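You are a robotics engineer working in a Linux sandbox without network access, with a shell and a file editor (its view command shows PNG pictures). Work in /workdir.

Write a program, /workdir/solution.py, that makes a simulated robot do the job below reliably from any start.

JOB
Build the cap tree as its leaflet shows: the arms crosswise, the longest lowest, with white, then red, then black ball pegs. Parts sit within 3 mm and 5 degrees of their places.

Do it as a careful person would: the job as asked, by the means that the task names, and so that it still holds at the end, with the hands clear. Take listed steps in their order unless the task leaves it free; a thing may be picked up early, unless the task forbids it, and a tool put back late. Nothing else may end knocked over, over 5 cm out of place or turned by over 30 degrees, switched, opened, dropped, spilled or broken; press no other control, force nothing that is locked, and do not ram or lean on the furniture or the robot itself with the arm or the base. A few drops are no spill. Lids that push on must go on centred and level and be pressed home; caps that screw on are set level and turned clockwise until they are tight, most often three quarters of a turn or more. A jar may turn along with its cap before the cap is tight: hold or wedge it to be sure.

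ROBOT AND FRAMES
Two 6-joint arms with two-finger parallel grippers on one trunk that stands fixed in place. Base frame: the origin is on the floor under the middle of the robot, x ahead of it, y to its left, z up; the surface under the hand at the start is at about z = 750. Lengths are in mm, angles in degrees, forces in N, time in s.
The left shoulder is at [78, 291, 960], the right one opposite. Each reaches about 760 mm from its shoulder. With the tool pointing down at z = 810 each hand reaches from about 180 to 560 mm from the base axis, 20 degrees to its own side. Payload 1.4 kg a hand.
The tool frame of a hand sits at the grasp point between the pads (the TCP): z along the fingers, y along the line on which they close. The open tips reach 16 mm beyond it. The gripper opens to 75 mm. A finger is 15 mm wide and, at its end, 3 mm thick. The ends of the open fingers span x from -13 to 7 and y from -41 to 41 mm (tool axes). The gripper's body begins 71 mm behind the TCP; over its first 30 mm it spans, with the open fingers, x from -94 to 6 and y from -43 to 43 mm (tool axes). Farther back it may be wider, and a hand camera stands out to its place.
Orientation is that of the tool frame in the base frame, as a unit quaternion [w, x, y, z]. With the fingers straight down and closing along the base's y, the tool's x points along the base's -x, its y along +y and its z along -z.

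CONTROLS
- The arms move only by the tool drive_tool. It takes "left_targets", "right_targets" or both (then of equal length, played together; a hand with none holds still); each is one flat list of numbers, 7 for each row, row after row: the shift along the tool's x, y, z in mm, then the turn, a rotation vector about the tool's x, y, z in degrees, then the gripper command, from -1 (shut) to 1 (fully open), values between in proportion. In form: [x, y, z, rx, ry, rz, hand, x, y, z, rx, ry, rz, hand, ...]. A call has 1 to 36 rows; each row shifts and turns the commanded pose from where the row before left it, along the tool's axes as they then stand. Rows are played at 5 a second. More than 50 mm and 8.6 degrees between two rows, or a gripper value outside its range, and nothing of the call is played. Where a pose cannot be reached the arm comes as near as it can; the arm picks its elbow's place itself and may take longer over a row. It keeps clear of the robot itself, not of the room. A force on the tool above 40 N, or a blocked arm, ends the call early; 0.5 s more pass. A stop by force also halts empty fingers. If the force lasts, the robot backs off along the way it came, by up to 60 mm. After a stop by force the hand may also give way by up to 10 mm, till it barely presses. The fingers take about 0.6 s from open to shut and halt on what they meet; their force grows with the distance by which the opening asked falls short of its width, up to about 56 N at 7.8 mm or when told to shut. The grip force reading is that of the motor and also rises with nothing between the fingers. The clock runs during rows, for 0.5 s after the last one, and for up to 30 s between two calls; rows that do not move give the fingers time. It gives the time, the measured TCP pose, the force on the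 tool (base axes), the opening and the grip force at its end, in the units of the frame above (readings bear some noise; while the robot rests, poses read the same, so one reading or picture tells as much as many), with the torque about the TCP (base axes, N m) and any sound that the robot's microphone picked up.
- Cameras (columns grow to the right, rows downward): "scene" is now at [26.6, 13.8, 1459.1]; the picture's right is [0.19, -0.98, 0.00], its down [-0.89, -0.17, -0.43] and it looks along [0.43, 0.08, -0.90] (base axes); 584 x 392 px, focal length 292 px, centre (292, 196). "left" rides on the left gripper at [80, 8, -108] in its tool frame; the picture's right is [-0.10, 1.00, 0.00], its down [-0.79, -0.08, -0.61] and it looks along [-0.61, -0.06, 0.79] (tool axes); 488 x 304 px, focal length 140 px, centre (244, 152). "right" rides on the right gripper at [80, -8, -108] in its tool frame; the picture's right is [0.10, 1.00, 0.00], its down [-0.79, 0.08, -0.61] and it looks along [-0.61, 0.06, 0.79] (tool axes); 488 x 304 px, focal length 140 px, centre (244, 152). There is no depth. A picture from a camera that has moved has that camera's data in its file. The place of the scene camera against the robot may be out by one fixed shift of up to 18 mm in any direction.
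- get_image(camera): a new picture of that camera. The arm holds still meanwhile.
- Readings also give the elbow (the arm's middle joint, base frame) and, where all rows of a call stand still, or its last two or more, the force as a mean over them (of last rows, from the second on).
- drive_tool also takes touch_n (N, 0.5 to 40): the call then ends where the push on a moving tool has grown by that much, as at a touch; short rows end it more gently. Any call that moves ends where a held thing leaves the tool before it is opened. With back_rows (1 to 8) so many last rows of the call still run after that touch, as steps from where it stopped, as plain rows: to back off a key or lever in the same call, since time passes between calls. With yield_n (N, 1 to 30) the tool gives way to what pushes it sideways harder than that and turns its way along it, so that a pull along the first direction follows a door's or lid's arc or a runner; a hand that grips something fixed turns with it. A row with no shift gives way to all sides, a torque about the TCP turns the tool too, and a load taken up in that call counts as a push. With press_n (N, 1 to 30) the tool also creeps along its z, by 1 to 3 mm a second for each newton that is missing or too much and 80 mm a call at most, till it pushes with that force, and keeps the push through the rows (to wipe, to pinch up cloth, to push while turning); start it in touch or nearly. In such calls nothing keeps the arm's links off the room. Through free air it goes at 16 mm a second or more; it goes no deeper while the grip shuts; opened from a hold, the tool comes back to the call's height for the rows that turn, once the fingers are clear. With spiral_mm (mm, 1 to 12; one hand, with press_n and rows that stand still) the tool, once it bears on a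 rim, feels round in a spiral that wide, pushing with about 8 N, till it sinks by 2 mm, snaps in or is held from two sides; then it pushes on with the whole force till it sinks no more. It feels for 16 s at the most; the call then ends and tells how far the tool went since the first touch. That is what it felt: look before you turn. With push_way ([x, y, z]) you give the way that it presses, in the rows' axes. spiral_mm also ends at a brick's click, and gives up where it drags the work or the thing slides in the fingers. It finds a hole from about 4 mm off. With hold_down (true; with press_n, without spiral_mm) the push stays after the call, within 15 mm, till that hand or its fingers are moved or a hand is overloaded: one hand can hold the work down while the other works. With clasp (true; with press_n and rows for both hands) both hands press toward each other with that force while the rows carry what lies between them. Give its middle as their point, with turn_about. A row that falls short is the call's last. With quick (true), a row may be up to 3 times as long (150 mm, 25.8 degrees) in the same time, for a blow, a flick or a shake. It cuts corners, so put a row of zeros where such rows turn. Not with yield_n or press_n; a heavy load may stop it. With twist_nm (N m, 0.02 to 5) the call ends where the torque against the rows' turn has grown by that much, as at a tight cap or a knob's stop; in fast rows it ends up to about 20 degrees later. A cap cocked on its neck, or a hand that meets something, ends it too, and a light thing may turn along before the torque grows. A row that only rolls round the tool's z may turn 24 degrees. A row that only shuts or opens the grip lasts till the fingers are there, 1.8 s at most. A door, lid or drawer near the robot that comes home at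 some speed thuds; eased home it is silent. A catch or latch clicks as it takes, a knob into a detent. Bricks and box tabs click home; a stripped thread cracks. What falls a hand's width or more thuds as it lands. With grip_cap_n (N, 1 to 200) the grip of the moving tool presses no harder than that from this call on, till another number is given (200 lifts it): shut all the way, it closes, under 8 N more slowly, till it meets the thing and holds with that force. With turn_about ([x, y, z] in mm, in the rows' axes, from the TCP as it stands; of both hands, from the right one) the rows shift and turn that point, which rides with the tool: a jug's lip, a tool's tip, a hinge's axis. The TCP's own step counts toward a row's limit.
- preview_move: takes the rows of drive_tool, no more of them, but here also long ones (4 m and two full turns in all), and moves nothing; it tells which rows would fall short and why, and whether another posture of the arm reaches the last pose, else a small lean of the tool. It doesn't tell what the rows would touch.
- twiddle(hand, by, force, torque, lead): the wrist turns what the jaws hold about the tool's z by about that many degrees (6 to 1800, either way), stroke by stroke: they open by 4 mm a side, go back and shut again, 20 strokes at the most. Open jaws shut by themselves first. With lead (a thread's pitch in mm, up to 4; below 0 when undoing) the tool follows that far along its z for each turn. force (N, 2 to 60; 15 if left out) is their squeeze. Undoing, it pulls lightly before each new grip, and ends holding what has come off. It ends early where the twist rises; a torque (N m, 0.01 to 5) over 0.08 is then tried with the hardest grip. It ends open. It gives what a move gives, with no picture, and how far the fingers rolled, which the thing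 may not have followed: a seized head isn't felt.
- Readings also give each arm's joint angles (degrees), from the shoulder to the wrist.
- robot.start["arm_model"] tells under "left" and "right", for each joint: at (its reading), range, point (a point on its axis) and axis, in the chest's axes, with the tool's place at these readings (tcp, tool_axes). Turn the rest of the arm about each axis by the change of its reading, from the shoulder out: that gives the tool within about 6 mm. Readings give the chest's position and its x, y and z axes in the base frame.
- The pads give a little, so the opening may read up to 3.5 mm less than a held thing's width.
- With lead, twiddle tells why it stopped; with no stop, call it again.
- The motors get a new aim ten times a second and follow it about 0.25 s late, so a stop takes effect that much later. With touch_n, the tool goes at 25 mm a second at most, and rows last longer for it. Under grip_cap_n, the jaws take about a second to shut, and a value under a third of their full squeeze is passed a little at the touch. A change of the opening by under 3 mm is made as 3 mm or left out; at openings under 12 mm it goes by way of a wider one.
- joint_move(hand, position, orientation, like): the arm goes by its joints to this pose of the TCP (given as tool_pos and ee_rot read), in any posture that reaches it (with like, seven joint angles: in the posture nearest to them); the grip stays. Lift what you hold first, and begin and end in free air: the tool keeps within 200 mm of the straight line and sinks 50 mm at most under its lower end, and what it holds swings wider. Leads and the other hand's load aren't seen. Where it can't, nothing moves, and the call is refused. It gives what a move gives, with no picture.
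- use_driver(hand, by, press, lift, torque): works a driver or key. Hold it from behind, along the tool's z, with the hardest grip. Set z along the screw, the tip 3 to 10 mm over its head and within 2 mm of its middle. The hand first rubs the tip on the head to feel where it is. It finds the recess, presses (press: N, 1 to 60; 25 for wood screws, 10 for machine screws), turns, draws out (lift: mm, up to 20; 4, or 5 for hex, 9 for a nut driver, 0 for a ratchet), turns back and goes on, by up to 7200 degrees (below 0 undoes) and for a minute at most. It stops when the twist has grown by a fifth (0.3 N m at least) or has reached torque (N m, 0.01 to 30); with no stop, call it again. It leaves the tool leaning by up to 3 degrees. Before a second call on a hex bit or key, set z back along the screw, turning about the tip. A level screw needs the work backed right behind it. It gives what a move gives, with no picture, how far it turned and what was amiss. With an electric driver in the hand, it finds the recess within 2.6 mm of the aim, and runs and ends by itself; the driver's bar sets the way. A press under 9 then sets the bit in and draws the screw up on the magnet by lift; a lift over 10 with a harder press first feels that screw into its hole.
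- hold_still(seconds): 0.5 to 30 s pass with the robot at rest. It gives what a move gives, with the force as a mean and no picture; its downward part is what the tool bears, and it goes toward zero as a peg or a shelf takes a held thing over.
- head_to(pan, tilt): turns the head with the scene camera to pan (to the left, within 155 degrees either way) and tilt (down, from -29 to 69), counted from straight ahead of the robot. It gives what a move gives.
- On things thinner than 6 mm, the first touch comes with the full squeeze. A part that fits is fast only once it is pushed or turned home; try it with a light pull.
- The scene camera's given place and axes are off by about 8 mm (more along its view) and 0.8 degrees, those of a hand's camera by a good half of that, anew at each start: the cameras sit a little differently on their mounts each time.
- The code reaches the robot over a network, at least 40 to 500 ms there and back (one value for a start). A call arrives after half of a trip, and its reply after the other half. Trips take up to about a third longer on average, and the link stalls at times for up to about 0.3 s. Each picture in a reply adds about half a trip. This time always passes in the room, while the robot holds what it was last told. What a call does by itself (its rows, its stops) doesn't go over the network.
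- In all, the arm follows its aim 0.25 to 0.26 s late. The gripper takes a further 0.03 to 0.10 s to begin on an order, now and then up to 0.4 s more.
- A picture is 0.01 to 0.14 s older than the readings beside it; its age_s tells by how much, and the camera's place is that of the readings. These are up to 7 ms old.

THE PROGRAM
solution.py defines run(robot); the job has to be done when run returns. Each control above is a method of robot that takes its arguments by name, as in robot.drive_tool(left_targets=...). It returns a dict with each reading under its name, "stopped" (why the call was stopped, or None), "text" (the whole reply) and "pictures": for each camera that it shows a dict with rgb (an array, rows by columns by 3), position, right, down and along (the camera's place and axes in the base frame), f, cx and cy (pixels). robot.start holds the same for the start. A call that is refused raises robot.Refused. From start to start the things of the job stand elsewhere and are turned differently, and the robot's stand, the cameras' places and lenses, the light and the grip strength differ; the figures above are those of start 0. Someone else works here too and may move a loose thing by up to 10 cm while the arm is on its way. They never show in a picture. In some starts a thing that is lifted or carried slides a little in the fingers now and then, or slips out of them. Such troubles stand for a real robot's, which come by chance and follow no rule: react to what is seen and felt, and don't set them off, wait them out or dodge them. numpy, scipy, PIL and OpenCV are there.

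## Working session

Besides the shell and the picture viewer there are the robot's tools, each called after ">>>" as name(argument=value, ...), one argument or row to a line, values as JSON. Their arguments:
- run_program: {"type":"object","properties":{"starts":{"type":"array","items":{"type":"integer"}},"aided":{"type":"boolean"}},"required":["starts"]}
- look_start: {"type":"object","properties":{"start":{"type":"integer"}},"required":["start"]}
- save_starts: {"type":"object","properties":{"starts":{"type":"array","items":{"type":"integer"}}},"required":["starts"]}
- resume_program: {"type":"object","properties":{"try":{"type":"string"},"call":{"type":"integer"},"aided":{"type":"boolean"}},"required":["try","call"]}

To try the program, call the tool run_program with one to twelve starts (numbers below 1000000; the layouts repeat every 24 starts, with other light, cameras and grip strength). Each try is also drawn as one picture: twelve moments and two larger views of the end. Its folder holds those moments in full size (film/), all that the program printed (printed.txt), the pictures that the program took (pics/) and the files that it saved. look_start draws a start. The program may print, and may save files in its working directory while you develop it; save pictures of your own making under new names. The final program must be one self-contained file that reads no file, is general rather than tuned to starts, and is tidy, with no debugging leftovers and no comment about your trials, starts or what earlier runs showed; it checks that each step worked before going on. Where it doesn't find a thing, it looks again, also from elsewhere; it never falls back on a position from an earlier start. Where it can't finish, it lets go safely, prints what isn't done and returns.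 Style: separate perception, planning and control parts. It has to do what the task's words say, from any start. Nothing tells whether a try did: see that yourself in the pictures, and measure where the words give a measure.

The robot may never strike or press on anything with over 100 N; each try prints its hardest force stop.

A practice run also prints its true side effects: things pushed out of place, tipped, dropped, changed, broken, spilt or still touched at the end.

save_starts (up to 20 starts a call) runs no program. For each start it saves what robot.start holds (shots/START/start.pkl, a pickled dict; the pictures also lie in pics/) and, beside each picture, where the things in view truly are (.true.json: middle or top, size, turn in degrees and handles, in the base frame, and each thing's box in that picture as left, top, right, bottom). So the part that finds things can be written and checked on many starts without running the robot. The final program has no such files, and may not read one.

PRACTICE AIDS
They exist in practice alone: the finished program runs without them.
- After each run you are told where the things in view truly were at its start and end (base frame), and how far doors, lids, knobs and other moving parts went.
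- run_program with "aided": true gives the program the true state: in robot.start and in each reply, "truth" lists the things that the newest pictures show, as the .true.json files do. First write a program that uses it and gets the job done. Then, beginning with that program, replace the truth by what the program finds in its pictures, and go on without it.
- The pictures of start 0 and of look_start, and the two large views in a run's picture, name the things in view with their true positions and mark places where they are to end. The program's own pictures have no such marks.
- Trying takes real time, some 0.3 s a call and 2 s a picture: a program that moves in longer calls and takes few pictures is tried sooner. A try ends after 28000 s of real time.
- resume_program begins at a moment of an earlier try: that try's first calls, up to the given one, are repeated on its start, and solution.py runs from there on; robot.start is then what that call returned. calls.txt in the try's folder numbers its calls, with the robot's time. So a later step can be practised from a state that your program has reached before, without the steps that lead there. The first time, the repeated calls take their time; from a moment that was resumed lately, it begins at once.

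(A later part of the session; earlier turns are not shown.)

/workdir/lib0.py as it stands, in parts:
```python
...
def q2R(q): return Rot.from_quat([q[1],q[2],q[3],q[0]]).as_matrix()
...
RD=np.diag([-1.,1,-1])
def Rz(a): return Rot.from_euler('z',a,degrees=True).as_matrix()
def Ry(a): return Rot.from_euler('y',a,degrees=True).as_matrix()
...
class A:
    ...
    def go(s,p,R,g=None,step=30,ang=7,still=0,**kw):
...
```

>>> run_program(
  starts=[2],
  aided=true,
)

```text
start 2: the program ran to its end; ended at 55 s after 45 calls; force stops 0; side effects: none; picture: runs/005_start2/film.png
truly, at the start (base frame, mm): tree foot middle [487.0, 66.0, 819.0], turned -91.0 degrees; long arm middle [471.0, 276.0, 765.0], turned -1.0 degrees; ball peg middle [286.0, -246.0, 780.0], turned -98.0 degrees; ball peg middle [585.0, -137.0, 788.0], turned 58.0 degrees; trunk block middle [632.0, 96.0, 810.0], turned 142.0 degrees; medium arm middle [472.0, 341.0, 765.0], turned -1.0 degrees; ball peg middle [484.0, -99.0, 790.0], turned -91.0 degrees; ball peg middle [339.0, -172.0, 790.0], turned -91.0 degrees; trunk block middle [421.0, -319.0, 767.0], turned -174.0 degrees; short arm middle [470.0, 211.0, 765.0], turned -1.0 degrees; ball peg middle [524.0, -192.0, 788.0], turned 178.0 degrees; ball peg middle [368.0, -257.0, 780.0], turned 74.0 degrees; tree top middle [597.0, -231.0, 796.0], turned 133.0 degrees; cap tree board middle [467.0, 66.0, 761.0], turned -91.0 degrees; lint roller roll middle [572.0, -557.0, 776.0], turned to 0.0 degrees (shut 0.0, open 360.0); cap brush middle [559.0, -378.0, 766.0], turned -62.0 degrees
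truly, at the end (base frame, mm): tree foot middle [487.0, 66.0, 819.0], turned -91.0 degrees; long arm middle [471.0, 276.0, 765.0], turned -1.0 degrees; ball peg middle [286.0, -246.0, 780.0], turned -98.0 degrees; ball peg middle [585.0, -137.0, 788.0], turned 58.0 degrees; trunk block middle [632.0, 96.0, 810.0], turned 142.0 degrees; medium arm middle [472.0, 341.0, 765.0], turned -1.0 degrees; ball peg middle [484.0, -99.0, 790.0], turned -91.0 degrees; ball peg middle [339.0, -172.0, 790.0], turned -91.0 degrees; trunk block middle [421.0, -319.0, 767.0], turned -174.0 degrees; short arm middle [470.0, 211.0, 765.0], turned -1.0 degrees; ball peg middle [524.0, -192.0, 788.0], turned 178.0 degrees; ball peg middle [368.0, -257.0, 780.0], turned 74.0 degrees; tree top middle [597.0, -231.0, 796.0], turned 133.0 degrees; cap tree leaflet middle [803.0, 68.0, 883.0], turned -90.0 degrees; cap tree board middle [467.0, 66.0, 761.0], turned -91.0 degrees; cap brush middle [559.0, -378.0, 766.0], turned -62.0 degrees
truly, parts that move: lint roller roll turns from 0 (shut) to 360 (open) degrees: 0 at the start, 0 to 0 on the way, 0 at the end
 [] rt 0.7
right cmd [ 317.1 -245.5  905.1] err [-1.3  0.4 -1.4] [-0.   0.1  0.1] F [-0.3, 0.5, -1.0] stop None pics [] rt 0.7
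right cmd [ 283.2 -253.8  905.1] err [ 0.1  0.8 -0.2] [-0.3 -0.1 -0.4] F [2.5, 0.7, -0.1] stop None pics [] rt 1.6
right cmd [ 283.2 -253.8  839.7] err [-1.   0.4  0.4] [-0.3  0.1 -0.5] F [-0.1, 0.3, 0.8] stop None pics [] rt 0.8
right cmd [ 282.2 -253.4  920.1] err [ 0.1  0.2 -1.2] [-0.  -0.   0.2] F [0.1, 0.1, -1.8] stop None pics [] rt 0.7
right cmd [ 578.7 -234.2  920.1] err [ 0.1  2.3 -1.5] [0.  0.  0.4] F [-3.5, -1.2, -0.8] stop None pics [] rt 1.3
right cmd [ 578.7 -234.2  853.4] err [-1.   2.1  0. ] [0.  0.1 0.4] F [-0.3, 0.3, 1.2] stop None pics [] rt 0.7
right cmd [ 577.7 -232.1  933.4] err [ 2.2 -0.8 -3.2] [ 0.   0.  -0.1] F [-0.9, 0.3, 0.1] stop None pics [] rt 0.6
right cmd [ 432.8 -127.7  933.4] err [3.1 0.  0.3] [ 0.1 -0.2  0.1] F [-1.4, -0.6, -0.6] stop None pics [] rt 0.9
right cmd [ 432.8 -127.7  839.5] err [ 3.4 -0.8  0.8] [ 0.2 -0.2 -0.1] F [0.9, 0.5, 0.9] stop None pics [] rt 0.7
right cmd [ 300. -300.  980.] err [ 1.   2.2 -1.5] [-0.2  0.2 -0.1] F [0.3, 0.1, -0.4] stop None pics [] rt 1.6
left cmd [ 501.8  211.  1000. ] err [-8.6  7.6 -0.5] [-0.6 -1.7 -0.2] F [-4.9, 1.1, -3.0] stop None pics [] rt 1.3
left cmd [501.8 211.  803.1] err [-20.8   8.3   0.3] [-0.2  0.5 -0.1] F [-0.8, 0.6, 2.0] stop None pics [] rt 1.2
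left cmd [426.7 211.  803.4] err [ 0.8  1.6 -1.5] [ 0.3 -0.2  0.1] F [0.3, 0.7, -0.6] stop None pics [] rt 0.7
left cmd [426.7 211.  797.1] err [1.8 1.6 0.1] [ 0.3 -0.2  0.1] F [0.8, 0.5, 0.6] stop None pics [] rt 0.5
left cmd [428.5 212.6 947.2] err [ 0.7  0.6 -1.5] [ 0.   0.1 -0.1] F [-0.2, 0.2, -1.6] stop None pics [] rt 1.0
left cmd [490.   64.3 947.2] err [-1.5  1.1 -1.5] [-0.3  0.4  0.3] F [1.6, -1.2, 0.9] stop None pics [] rt 1.2
left cmd [490.   64.3 918.2] err [-2.2  1.7 -0.4] [-0.4  0.3  0.2] F [-0.4, -0.7, 0.9] stop None pics [] rt 0.5
left cmd [510.5  52.4 917.8] err [ 0.8 -0.9  1.7] [-2.7 -4.9  0.1] F [-3.5, 0.9, -1.0] stop None pics [] rt 0.8
left cmd [510.5  52.4 910. ] err [-4.4  2.9 -4.5] [-1.7 -3.  -0. ] F [1.6, -0.3, 0.6] stop None pics [] rt 0.4
left cmd [506.1  55.3 955.5] err [ 10.9  -6.2 -36.9] [-1.4 -2.7  0. ] F [0.4, 0.0, -1.3] stop None pics [] rt 0.5
left cmd [609.9 104.  955.5] err [  5.   -2.3 -29.2] [-0.3 -1.3  0. ] F [1.3, -1.2, 1.2] stop None pics [] rt 1.1
left cmd [609.9 104.  885.5] err [  4.3  -2.7 -29.9] [-0.2 -1.  -0.1] F [1.2, -0.2, 1.1] stop None pics [] rt 0.8
```

```bash
cd /workdir; cat > mont.py <<'E'
import cv2,numpy as np,sys,glob,os
def mont(files,out,cols=3,scale=1.2,crop=None,gain=None):
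    ims=[]
    for f in files:
        i=cv2.imread(f) if isinstance(f,str) else f
        if crop: i=i[crop[1]:crop[3],crop[0]:crop[2]]
        g=gain or min(3,200/max(np.percentile(i,98),1))
        i=cv2.resize(np.clip(i*float(g),0,255).astype('uint8'),None,fx=scale,fy=scale,interpolation=cv2.INTER_CUBIC)
        if isinstance(f,str): cv2.putText(i,os.path.basename(f),(2,12),0,0.45,(0,255,255),1)
        ims.append(i)
    H=max(i.shape[0] for i in ims);W=max(i.shape[1] for i in ims)
    ims=[cv2.copyMakeBorder(i,0,H-i.shape[0],0,W-i.shape[1],0) for i in ims]
    while len(ims)%cols: ims.append(ims[0]*0)
    cv2.imwrite(out,np.vstack([np.hstack(ims[r:r+cols]) for r in range(0,len(ims),cols)]))
E
python3 -c "
from mont import *
f=sorted(x for x in glob.glob('runs/005_start2/pics/*.png') if '/000' not in x)
mont(f,'v/a.png',3,2,(100,0,390,190))"
```

```text
(no output)
```

View /workdir/v/a.png

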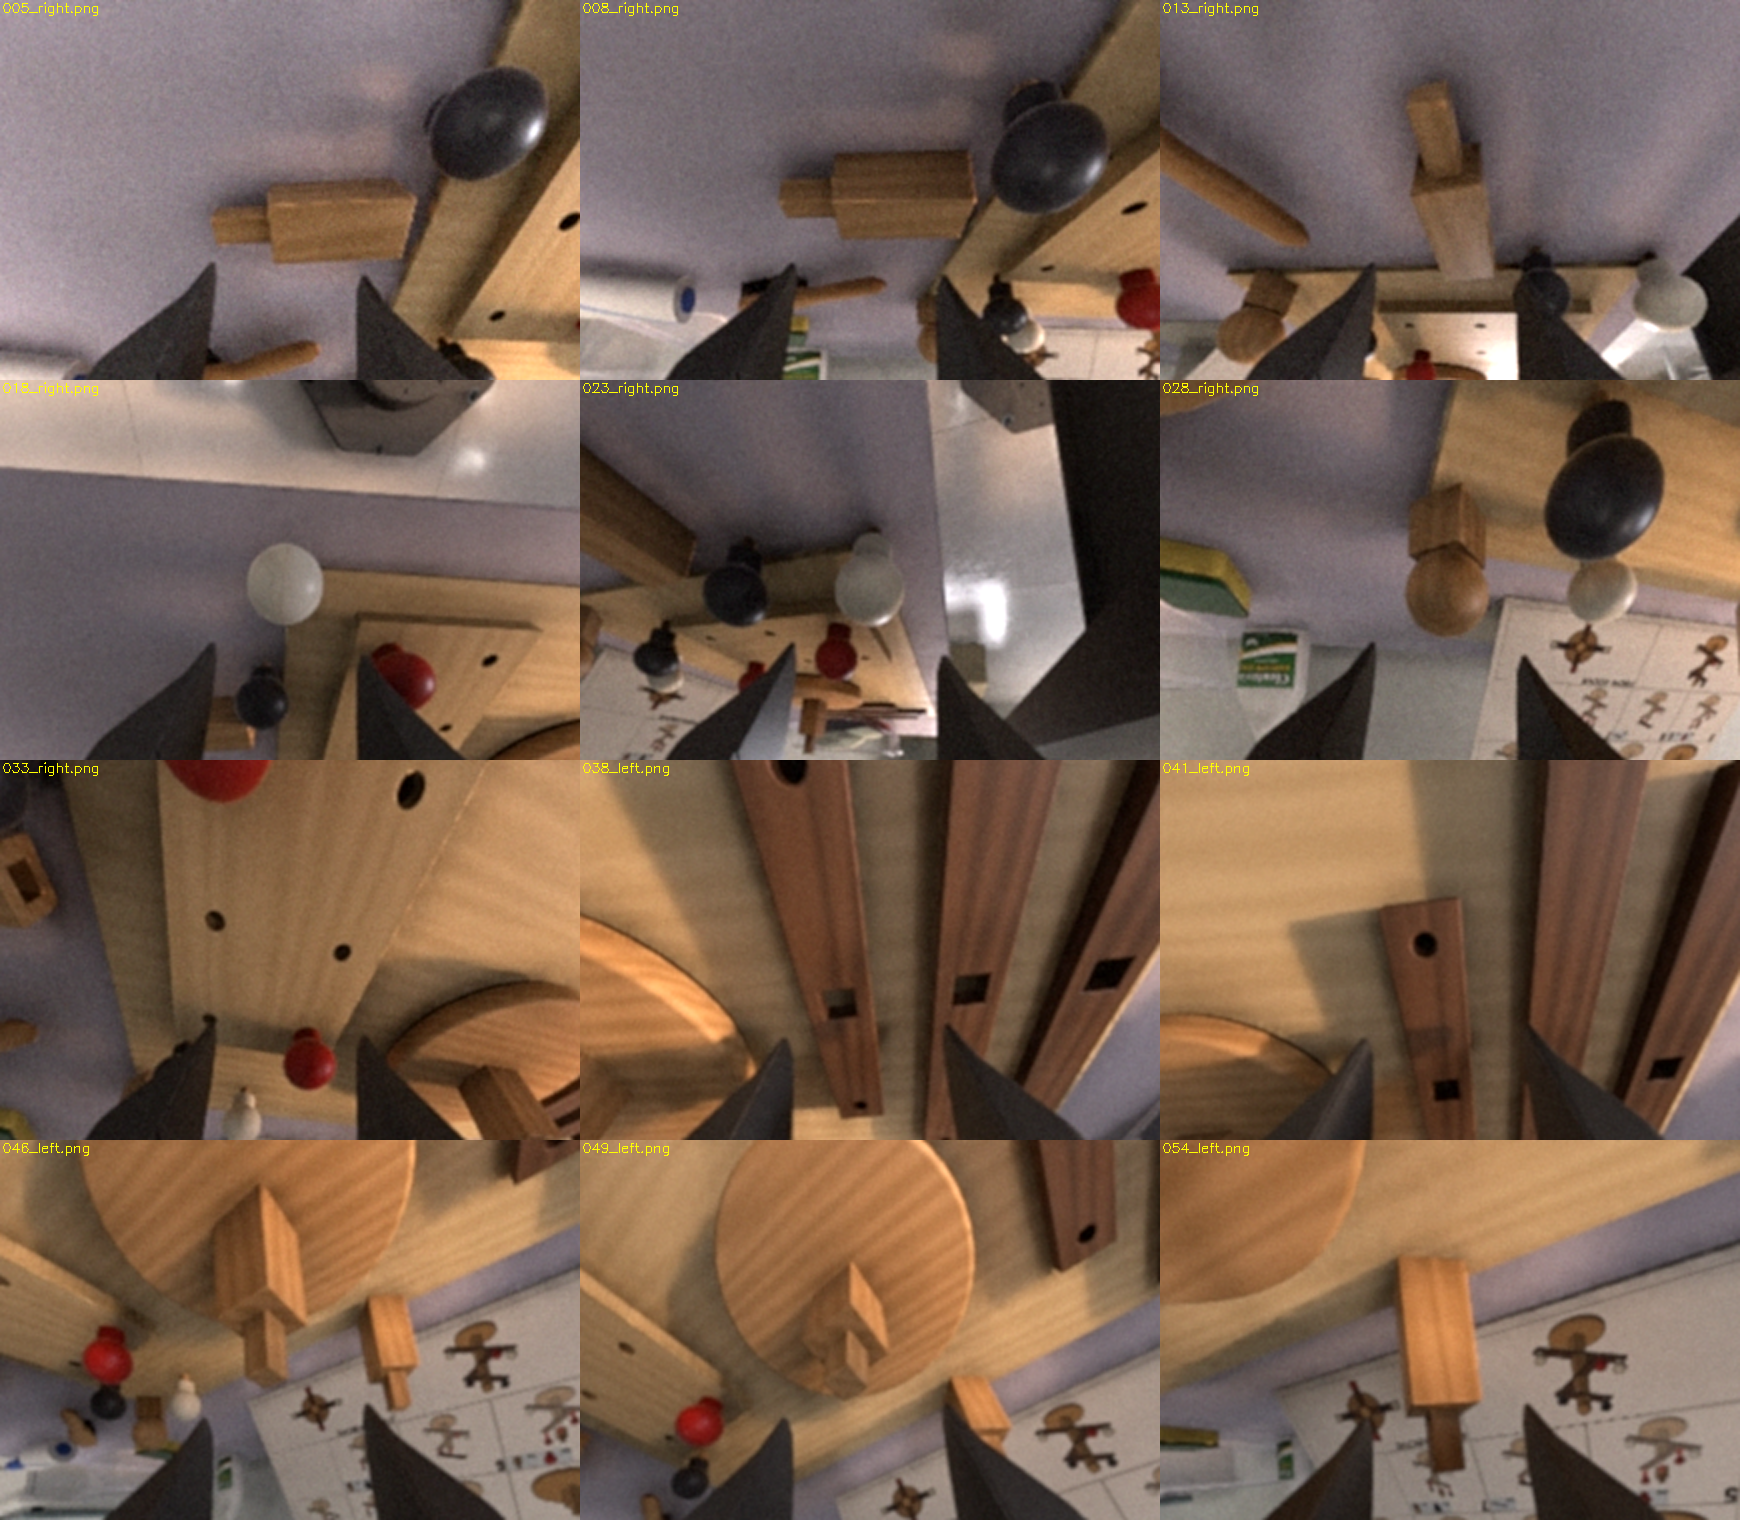

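```bash
cd /workdir; cat >> lib0.py <<'E'
LO=np.array([-148,-88,2,-88,2,-118.]);HI=np.array([173,118,175,88,178,118.])
def ik(h,p,R):
    s=1 if h=='left' else -1
    F=R@RD; w=np.array(p)-F@[-44,0,-166.3]-[60,300*s,960]
    az=np.degrees(np.arctan2(w[1],w[0]))
    th,a6,a7=Rot.from_matrix(Rz(-az)@F).as_euler('YXZ',degrees=True)
    r=np.hypot(w[0],w[1])-20+74*np.sin(np.radians(th)); z=w[2]+74*np.cos(np.radians(th))
    l2=np.hypot(245,60);d=np.hypot(r,z);c=(d*d-264**2-l2**2)/(2*264*l2)
    if abs(c)>1: return None,-99
    e=np.arccos(c);q2=np.degrees(np.arctan2(r,z)-np.arctan2(l2*np.sin(e),264+l2*c));q4=np.degrees(e+np.arctan2(60,245))
    q=np.array([-s*az,q2,q4,th+180-q2-q4,90+s*a6,s*a7])
    return q,min((q-LO).min(),(HI-q).min(),np.degrees(e)-10)
E
cat lib0.py > solution.py; cat >> solution.py <<'E'
def run(robot):
    arms={h:A(robot,h) for h in ('left','right')}
    log=[]
    rng=np.random.default_rng(1)
    robot.head_to(pan=5,tilt=58)
    home={'left':[250,420,985],'right':[250,-420,985]}
    for h in arms: arms[h].go(home[h],RD)
    r=robot.get_image(camera='scene'); log.append((arms['right'].last,r))
    foot=[t for t in r['truth'] if t['name']=='tree foot'][0]['centre'] if isinstance(r['truth'],list) else [t for t in r['truth']['things'] if t['name']=='tree foot'][0]['centre']
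    for h,s in (('left',1),('right',-1)):
        a=arms[h];n=0
        while n<26:
            tgt=np.array([foot[0]+rng.uniform(-60,40),foot[1]+rng.uniform(-60,160) if s>0 else foot[1]+rng.uniform(-160,60),800])
            az=np.degrees(np.arctan2(tgt[1]-300*s,tgt[0]-60))+rng.uniform(-80,80); tilt=rng.uniform(-25,45)
            R=Rz(az)@Ry(-tilt)@RD
            p=tgt-R@(np.array([80,0,-108.])+np.array([-.25,0,.97])*rng.uniform(230,330))
            if p[2]<935 or (p+R@[80,0,-108])[2]<960: continue
            ok=True
            rv=Rot.from_matrix(a.R.T@R).as_rotvec()
            for t in np.linspace(0.1,1,10):
                q,m=ik(h,a.p+t*(p-a.p),a.R@Rot.from_rotvec(rv*t).as_matrix())
                if m<3: ok=False
            if not ok: continue
            r=a.go(p,R);log.append((r,robot.get_image(camera=h)));n+=1
            if n%4==0:
                for d in ([0,0,-6],[0,6,0]) if n%8 else ([-6,0,0],[0,0,6]):
                    r=a.go(a.p+d,R);log.append((r,robot.get_image(camera=h)))
        a.go(a.p*[1,1,0]+[0,0,max(a.p[2],960)],a.R)
        a.go(home[h],RD)
    pickle.dump((robot.start,log),open('log.pkl','wb'))
E
python3 -c "
from lib0 import *
d=pickle.load(open('shots/0/start.pkl','rb'))
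for h in ('left','right'): print(ik(h,d[h+'_tool_pos'],q2R(d[h+'_ee_rot'])),d[h+'_joint angles'])"
```

```text
(array([26.93205484,  8.98770115, 87.51608321, 83.59735437, 89.69207163,
       26.70260025]), np.float64(4.402645630512652)) [26.9, 9.0, 0.0, 87.5, 83.6, 89.8, 26.7]
(array([-0.11981579,  4.58137448, 92.47672208, 82.94296612, 89.65622817,
       -0.2344105 ]), np.float64(5.057033884302726)) [-0.1, 4.6, 0.0, 92.5, 82.9, 89.7, -0.2]
```

>>> run_program(
  starts=[8,9,18],
  aided=true,
)

```text
start 8: the program ran to its end; ended at 170 s after 160 calls; force stops 0; side effects: none; picture: runs/006_start8/film.png
truly, at the start (base frame, mm): tree foot middle [347.0, 15.0, 819.0], turned 77.0 degrees; long arm middle [365.0, 230.0, 765.0], turned 0.0 degrees; ball peg middle [240.0, -145.0, 790.0], turned -90.0 degrees; ball peg middle [384.0, -279.0, 788.0], turned 12.0 degrees; trunk block middle [536.0, 65.0, 810.0], turned 107.0 degrees; medium arm middle [365.0, 295.0, 765.0], turned 0.0 degrees; ball peg middle [438.0, -208.0, 788.0], turned 94.0 degrees; ball peg middle [283.0, -298.0, 780.0], turned -164.0 degrees; trunk block middle [227.0, -281.0, 810.0], turned 87.0 degrees; short arm middle [365.0, 165.0, 765.0], turned 0.0 degrees; ball peg middle [384.0, -220.0, 790.0], turned -90.0 degrees; ball peg middle [312.0, -145.0, 790.0], turned -90.0 degrees; tree top middle [520.0, -196.0, 796.0], turned -80.0 degrees; cap tree board middle [365.0, 20.0, 761.0], turned -90.0 degrees; cap brush middle [459.0, -428.0, 766.0], turned -62.0 degrees
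truly, at the end (base frame, mm): tree foot middle [347.0, 15.0, 819.0], turned 77.0 degrees; long arm middle [365.0, 230.0, 765.0], turned 0.0 degrees; ball peg middle [240.0, -145.0, 790.0], turned -90.0 degrees; ball peg middle [384.0, -279.0, 788.0], turned 12.0 degrees; trunk block middle [536.0, 65.0, 810.0], turned 107.0 degrees; medium arm middle [365.0, 295.0, 765.0], turned 0.0 degrees; ball peg middle [438.0, -208.0, 788.0], turned 94.0 degrees; ball peg middle [283.0, -298.0, 780.0], turned -164.0 degrees; trunk block middle [227.0, -281.0, 810.0], turned 87.0 degrees; short arm middle [365.0, 165.0, 765.0], turned 0.0 degrees; ball peg middle [384.0, -220.0, 790.0], turned -90.0 degrees; ball peg middle [312.0, -145.0, 790.0], turned -90.0 degrees; tree top middle [520.0, -196.0, 796.0], turned -80.0 degrees; box lid middle [513.0, 508.0, 850.0], turned -88.0 degrees; cap brush middle [459.0, -428.0, 766.0], turned -62.0 degrees; baseball cap middle [522.0, 514.0, 799.0], its own corners [[373.0, 580.0, 765.0], [383.0, 430.0, 763.0], [593.0, 438.0, 765.0], [650.0, 607.0, 812.0]], 68% lying open
truly, parts that move: lint roller roll turns from 0 (shut) to 360 (open) degrees: 0 at the start, 0 to 0 on the way, 0 at the end
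 0.5, 0.4] stop None pics [] rt 0.5
right cmd [279.4  44.4 985.4] err [ 0.1 -0.7  0.8] [ 0.   0.3 -0. ] F [1.2, 1.3, 1.0] stop None pics [] rt 1.3
right cmd [294.9  63.7 958.6] err [ 0.1 -1.1  0. ] [-0.1  0.5 -0.1] F [-0.8, -2.1, -0.1] stop None pics [] rt 0.8
right cmd [325.6 -18.7 981.7] err [ 1.  -0.2  1.1] [-0.  -0.2 -0.3] F [-1.7, -1.8, -1.0] stop None pics [] rt 1.4
right cmd [371.6 -11.9 972.8] err [ 1.   0.5 -0.2] [-0.3  0.2 -0.4] F [2.5, 3.3, 1.7] stop None pics [] rt 1.1
right cmd [365.6 -11.9 972.8] err [ 1.5 -0.4 -0.4] [-0.1  0.3 -0.1] F [2.9, 2.9, 0.3] stop None pics [] rt 0.5
right cmd [365.6 -11.9 978.8] err [ 2.   0.5 -1.1] [ 0.   0.2 -0.1] F [-0.1, -1.4, -0.7] stop None pics [] rt 0.4
right cmd [222.3 -88.8 943.3] err [ 1.2 -0.   2.2] [-0.1  0.1  0.2] F [-0.8, 2.2, 0.9] stop None pics [] rt 2.1
right cmd [296.5 -34.3 936.1] err [-0.3 -0.4  1.5] [ 0.2 -0.2 -0. ] F [-1.6, -0.9, 0.0] stop None pics [] rt 1.7
right cmd [ 299.2   26.  1001.9] err [-0.  -2.1  0.4] [0.3 0.3 0.1] F [-2.3, -2.4, -0.9] stop None pics [] rt 0.8
right cmd [268.5 -33.3 936.5] err [-0.2  0.   1. ] [ 0.   0.1 -0.1] F [1.1, 2.1, 1.0] stop None pics [] rt 1.0
right cmd [268.5 -33.3 930.5] err [ 0.2 -0.6  1.1] [-0.   0.1 -0.2] F [1.0, 0.3, 0.8] stop None pics [] rt 0.6
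right cmd [268.5 -27.3 930.5] err [ 0.5 -0.3  0.4] [-0.   0.2  0.1] F [-1.5, -2.6, -0.7] stop None pics [] rt 0.6
right cmd [ 357.  -168.7  941.2] err [0.6 0.8 1.7] [-0.3  0.3  0.1] F [-2.1, 0.3, 0.0] stop None pics [] rt 1.5
right cmd [334.6   7.8 952.3] err [1.1 0.5 2.4] [ 0.2 -0.1  0.2] F [-2.3, -2.7, -0.6] stop None pics [] rt 2.3
right cmd [266.2 -52.6 946. ] err [ 2.5 -0.6 -0.7] [0.  0.5 0.3] F [0.8, 3.0, 0.1] stop None pics [] rt 1.0
right cmd [386.6 -70.  958.2] err [2.1 0.8 0.3] [ 0.  -0.   0.1] F [-2.8, 0.4, -0.9] stop None pics [] rt 2.7
right cmd [380.6 -70.  958.2] err [ 1.7 -0.1  0.1] [0.  0.1 0.2] F [2.9, 0.5, 1.0] stop None pics [] rt 0.5
right cmd [380.6 -70.  964.2] err [ 1.4  0.2 -0.8] [0.  0.1 0.2] F [-1.0, -0.1, -1.5] stop None pics [] rt 0.5
right cmd [ 245.1 -106.2  987.5] err [ 2.9 -0.7  2. ] [-0.1  0.4  0.3] F [0.0, -0.9, -1.5] stop None pics [] rt 2.1
right cmd [302.8 -21.5 971.3] err [ 2.  -1.4  1.3] [ 0.2 -0.1 -0.3] F [-2.0, -2.8, -1.4] stop None pics [] rt 1.3
right cmd [302.8 -21.5 971.3] err [ 2.  -1.3  1.3] [ 0.3 -0.  -0.2] F [-1.7, -1.4, -0.7] stop None pics [] rt 0.5
right cmd [ 250. -420.  985.] err [0.9 2.5 0.5] [-0.3  0.1 -0.1] F [-2.3, 0.9, -0.4] stop None pics [] rt 2.0

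start 9: the program ran to its end; ended at 161 s after 160 calls; force stops 0; side effects: none; picture: runs/006_start9/film.png
truly, at the start (base frame, mm): tree foot middle [325.0, 141.0, 819.0], turned 171.0 degrees; long arm middle [370.0, 380.0, 765.0], turned -1.0 degrees; ball peg middle [236.0, 8.0, 790.0], turned -91.0 degrees; ball peg middle [202.0, -128.0, 788.0], turned 45.0 degrees; trunk block middle [475.0, 27.0, 810.0], turned 109.0 degrees; medium arm middle [371.0, 445.0, 765.0], turned -1.0 degrees; ball peg middle [307.0, -127.0, 788.0], turned -171.0 degrees; ball peg middle [385.0, -137.0, 788.0], turned 167.0 degrees; trunk block middle [450.0, -47.0, 810.0], turned 72.0 degrees; short arm middle [368.0, 315.0, 765.0], turned -1.0 degrees; ball peg middle [378.0, -70.0, 790.0], turned -91.0 degrees; ball peg middle [308.0, 6.0, 790.0], turned -91.0 degrees; tree top middle [463.0, -116.0, 796.0], turned 80.0 degrees; cap tree board middle [365.0, 170.0, 761.0], turned -91.0 degrees; lint roller roll middle [472.0, -457.0, 776.0], turned to 0.0 degrees (shut 0.0, open 360.0); lint roller middle [465.0, -508.0, 776.0], turned 82.0 degrees
truly, at the end (base frame, mm): tree foot middle [325.0, 141.0, 819.0], turned 171.0 degrees; long arm middle [370.0, 380.0, 765.0], turned -1.0 degrees; ball peg middle [236.0, 8.0, 790.0], turned -91.0 degrees; ball peg middle [202.0, -128.0, 788.0], turned 45.0 degrees; trunk block middle [475.0, 27.0, 810.0], turned 109.0 degrees; medium arm middle [371.0, 445.0, 765.0], turned -1.0 degrees; ball peg middle [307.0, -127.0, 788.0], turned -171.0 degrees; ball peg middle [385.0, -137.0, 788.0], turned 167.0 degrees; trunk block middle [450.0, -47.0, 810.0], turned 72.0 degrees; short arm middle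 [368.0, 315.0, 765.0], turned -1.0 degrees; ball peg middle [378.0, -70.0, 790.0], turned -91.0 degrees; ball peg middle [308.0, 6.0, 790.0], turned -91.0 degrees; tree top middle [463.0, -116.0, 796.0], turned 80.0 degrees; cap tree board middle [365.0, 170.0, 761.0], turned -91.0 degrees; lint roller roll middle [472.0, -457.0, 776.0], turned to 0.0 degrees (shut 0.0, open 360.0); lint roller middle [465.0, -508.0, 776.0], turned 82.0 degrees
truly, parts that move: lint roller roll turns from 0 (shut) to 360 (open) degrees: 0 at the start, 0 to 0 on the way, 0 at the end
66.5 -18.8] [21.8  2.4 30. ] F [1.7, 1.5, 1.0] stop None pics [] rt 1.7
right cmd [275.7  91.1 936.1] err [116.8 -37.9  17. ] [21.4  2.4 29.5] F [-2.9, -2.3, -0.6] stop None pics [] rt 1.7
right cmd [256.5  85.5 936.5] err [121.6 -46.4  12.6] [21.2  2.1 29.9] F [3.0, 2.3, -0.3] stop None pics [] rt 0.9
right cmd [360.6 -35.5 941.2] err [ 95.7  48.5 -11.4] [15.9  5.5  5.3] F [-3.6, -1.4, -0.3] stop None pics [] rt 1.0
right cmd [354.6 -35.5 941.2] err [ 96.5  47.3 -12.1] [15.8  5.8  5.3] F [3.5, 1.2, -0.5] stop None pics [] rt 0.5
right cmd [354.6 -35.5 947.2] err [ 97.2  46.5 -11.1] [16.1  5.6  5.4] F [-3.6, -1.9, -0.9] stop None pics [] rt 0.5
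right cmd [241.4  63.4 946. ] err [90.  31.  28.4] [16.5  5.5  5.5] F [-0.8, -1.0, -1.3] stop None pics [] rt 2.4
right cmd [385.7  65.5 958.2] err [61.4 40.4 16.4] [ 10.9  11.4 -19.4] F [-1.9, -1.6, -0.4] stop None pics [] rt 2.2
right cmd [226.9   3.7 987.5] err [56.7 87.  40.4] [ 10.9  11.6 -18.9] F [-1.6, -0.7, -1.0] stop None pics [] rt 2.0
right cmd [243.8 -78.6 973. ] err [24.4 89.9 25.3] [ 10.4  11.4 -19.5] F [1.5, 1.7, 1.1] stop None pics [] rt 1.0
right cmd [243.8 -78.6 967. ] err [23.2 90.6 25.1] [ 10.4  11.4 -19.3] F [-1.3, -0.9, -0.7] stop None pics [] rt 0.5
right cmd [243.8 -72.6 967. ] err [25.8 90.5 27.5] [ 10.7  11.2 -19.3] F [0.4, 0.0, 0.2] stop None pics [] rt 0.5
right cmd [311.5 141.1 946. ] err [60.4 16.  42.8] [ 12.1  10.3 -17.9] F [-2.4, -3.7, -2.3] stop None pics [] rt 1.2
right cmd [261.2   8.1 945.5] err [18.6 41.3 31.2] [ 11.8  10.7 -18.5] F [2.4, 3.0, 0.6] stop None pics [] rt 1.7
right cmd [191.5  49.  961.8] err [43.1 47.4 48.1] [10.  12.8 -4.3] F [-0.3, -1.6, -0.9] stop None pics [] rt 2.9
right cmd [261.5  13.7 965. ] err [39.4 43.4 26.3] [ 9.6 12.6 -4.7] F [-1.8, -2.4, -1.2] stop None pics [] rt 0.9
right cmd [255.5  13.7 965. ] err [40.6 44.  26.3] [ 9.5 12.8 -4.6] F [-1.0, -1.2, -1.7] stop None pics [] rt 0.5
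right cmd [255.5  13.7 971. ] err [41.4 43.3 26.3] [ 9.7 12.5 -4.5] F [-0.8, -1.5, -1.2] stop None pics [] rt 0.5
right cmd [243.2  80.2 972.7] err [49.8 11.2 32.6] [ 8.8  6.3 -9.3] F [-2.2, -4.5, -2.4] stop None pics [] rt 0.7
right cmd [194.  135.5 961.7] err [76.3 -9.4 44.9] [  8.   19.1 -13.9] F [-1.4, -4.6, -2.1] stop None pics [] rt 0.8
right cmd [194.  135.5 961.7] err [76.4 -9.3 45.2] [  8.1  19.1 -13.9] F [-0.6, -1.0, -0.8] stop None pics [] rt 0.5
right cmd [ 250. -420.  985.] err [-65.4  -3.3 -31.4] [  8.1  18.6 -14. ] F [-1.0, 0.3, -0.4] stop None pics [] rt 2.5

start 18: the program ran to its end; ended at 175 s after 160 calls; force stops 0; side effects: none; picture: runs/006_start18/film.png
truly, at the start (base frame, mm): tree foot middle [296.0, 96.0, 819.0], turned 98.0 degrees; long arm middle [365.0, 330.0, 765.0], turned 0.0 degrees; ball peg middle [251.0, -181.0, 788.0], turned 63.0 degrees; ball peg middle [412.0, -183.0, 788.0], turned 97.0 degrees; trunk block middle [487.0, 201.0, 810.0], turned 88.0 degrees; medium arm middle [365.0, 395.0, 765.0], turned 0.0 degrees; ball peg middle [384.0, -45.0, 790.0], turned -90.0 degrees; ball peg middle [203.0, -42.0, 788.0], turned 19.0 degrees; trunk block middle [346.0, -185.0, 810.0], turned 72.0 degrees; short arm middle [365.0, 265.0, 765.0], turned 0.0 degrees; ball peg middle [384.0, -120.0, 790.0], turned -90.0 degrees; ball peg middle [487.0, -67.0, 788.0], turned -116.0 degrees; tree top middle [478.0, -141.0, 796.0], turned -114.0 degrees; cap tree board middle [365.0, 120.0, 761.0], turned -90.0 degrees; cap brush middle [459.0, -328.0, 766.0], turned -62.0 degrees; cap tree leaflet middle [690.0, 194.0, 883.0], turned -84.0 degrees
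truly, at the end (base frame, mm): tree foot middle [296.0, 96.0, 819.0], turned 98.0 degrees; long arm middle [365.0, 330.0, 765.0], turned 0.0 degrees; ball peg middle [251.0, -181.0, 788.0], turned 63.0 degrees; ball peg middle [412.0, -183.0, 788.0], turned 97.0 degrees; trunk block middle [487.0, 201.0, 810.0], turned 88.0 degrees; medium arm middle [365.0, 395.0, 765.0], turned 0.0 degrees; ball peg middle [384.0, -45.0, 790.0], turned -90.0 degrees; ball peg middle [203.0, -42.0, 788.0], turned 19.0 degrees; trunk block middle [346.0, -185.0, 810.0], turned 72.0 degrees; short arm middle [365.0, 265.0, 765.0], turned 0.0 degrees; ball peg middle [384.0, -120.0, 790.0], turned -90.0 degrees; ball peg middle [487.0, -67.0, 788.0], turned -116.0 degrees; tree top middle [478.0, -141.0, 796.0], turned -114.0 degrees; cap tree board middle [365.0, 120.0, 761.0], turned -90.0 degrees; cap tree leaflet middle [690.0, 194.0, 883.0], turned -84.0 degrees; box lid middle [513.0, 608.0, 850.0], turned -88.0 degrees
truly, parts that move: lint roller roll turns from 0 (shut) to 360 (open) degrees: 0 at the start, 0 to 0 on the way, 0 at the end
7] [-0.1  0.2 -0.1] F [1.8, 0.2, 0.6] stop None pics [] rt 1.2
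right cmd [332.4 -62.8 965.9] err [-0.3  0.1  0.2] [-0.3 -0.2  0.4] F [-3.6, -2.0, -1.1] stop None pics [] rt 1.9
right cmd [230.1 117.3 985.4] err [ 22.3 -37.9  -4.4] [-0.2  4.  -6. ] F [1.7, 2.6, 2.1] stop None pics [] rt 1.1
right cmd [242.3 128.8 958.6] err [ 11.3 -49.5  18.4] [-1.4 18.2  9.5] F [1.2, 2.2, 0.9] stop None pics [] rt 0.5
right cmd [236.3 128.8 958.6] err [ 17.3 -49.5  18.3] [-1.4 18.3  9.5] F [1.1, 2.6, 1.2] stop None pics [] rt 0.5
right cmd [236.3 128.8 964.6] err [ 17.3 -49.5  12.3] [-1.4 18.3  9.5] F [2.2, 1.6, 1.0] stop None pics [] rt 0.5
right cmd [332.5  68.5 972.8] err [ 13.3 -28.6 -17.1] [-1.7 17.1 -0.3] F [-4.3, -2.5, -1.3] stop None pics [] rt 1.8
right cmd [162.2 -31.9 943.3] err [ 12.6 -28.8  37.9] [-2.1 17.3  0. ] F [0.4, 1.5, 0.5] stop None pics [] rt 2.0
right cmd [246.7  46.1 936.1] err [  5.9 -29.9  11.2] [-2.  17.3 -0.3] F [-2.0, -2.3, -1.4] stop None pics [] rt 2.1
right cmd [228.1  40.2 936.5] err [  6.9 -30.   15.7] [-1.9 17.6  0. ] F [2.2, 1.6, 0.7] stop None pics [] rt 1.1
right cmd [228.1  40.2 930.5] err [  4.9 -30.1  17.4] [-1.9 17.5  0. ] F [1.8, 1.9, 1.7] stop None pics [] rt 0.5
right cmd [228.1  46.2 930.5] err [  4.3 -30.5  16.8] [-1.9 17.2 -0. ] F [-1.6, -2.2, -0.9] stop None pics [] rt 0.5
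right cmd [330.9 -80.7 941.2] err [  3.4 -30.6 -11.5] [-1.9 17.  -0.4] F [-2.2, 0.1, -0.4] stop None pics [] rt 1.6
right cmd [212.4  18.3 946. ] err [  9.8 -28.7  21.9] [-1.8 17.4  0. ] F [-0.8, -2.5, -0.1] stop None pics [] rt 2.7
right cmd [357.6  21.  958.2] err [  1.1 -30.4 -22.4] [-3.3 17.4 -4.8] F [1.8, 0.0, -0.2] stop None pics [] rt 2.7
right cmd [197.8 -41.1 987.5] err [ 15.2 -14.2  28.6] [-3.2 17.6 -4.4] F [-0.9, -1.2, -0.4] stop None pics [] rt 2.1
right cmd [191.8 -41.1 987.5] err [ 15.7 -12.6  29.3] [-3.1 17.7 -4.3] F [0.8, 1.5, 0.4] stop None pics [] rt 0.5
right cmd [191.8 -41.1 993.5] err [ 16.  -12.7  29.5] [-3.1 17.7 -4.3] F [-2.5, -1.4, -0.4] stop None pics [] rt 0.5
right cmd [253.7  58.4 971.3] err [ -8.6 -54.7  20. ] [ -2.3  13.6 -21.1] F [-1.1, -1.7, 0.0] stop None pics [] rt 1.1
right cmd [ 213.5 -122.7  973. ] err [-68.6 -27.7  43.4] [ -2.5  13.7 -20.8] F [0.6, -0.3, 0.5] stop None pics [] rt 1.4
right cmd [ 213.5 -122.7  973. ] err [-68.6 -27.7  43.5] [ -2.4  13.8 -20.8] F [1.0, 0.3, 1.0] stop None pics [] rt 0.5
right cmd [ 250. -420.  985.] err [-122.   192.1   38.9] [ 8.8 -8.6 17.4] F [0.6, 0.5, -0.6] stop None pics [] rt 0.8
```

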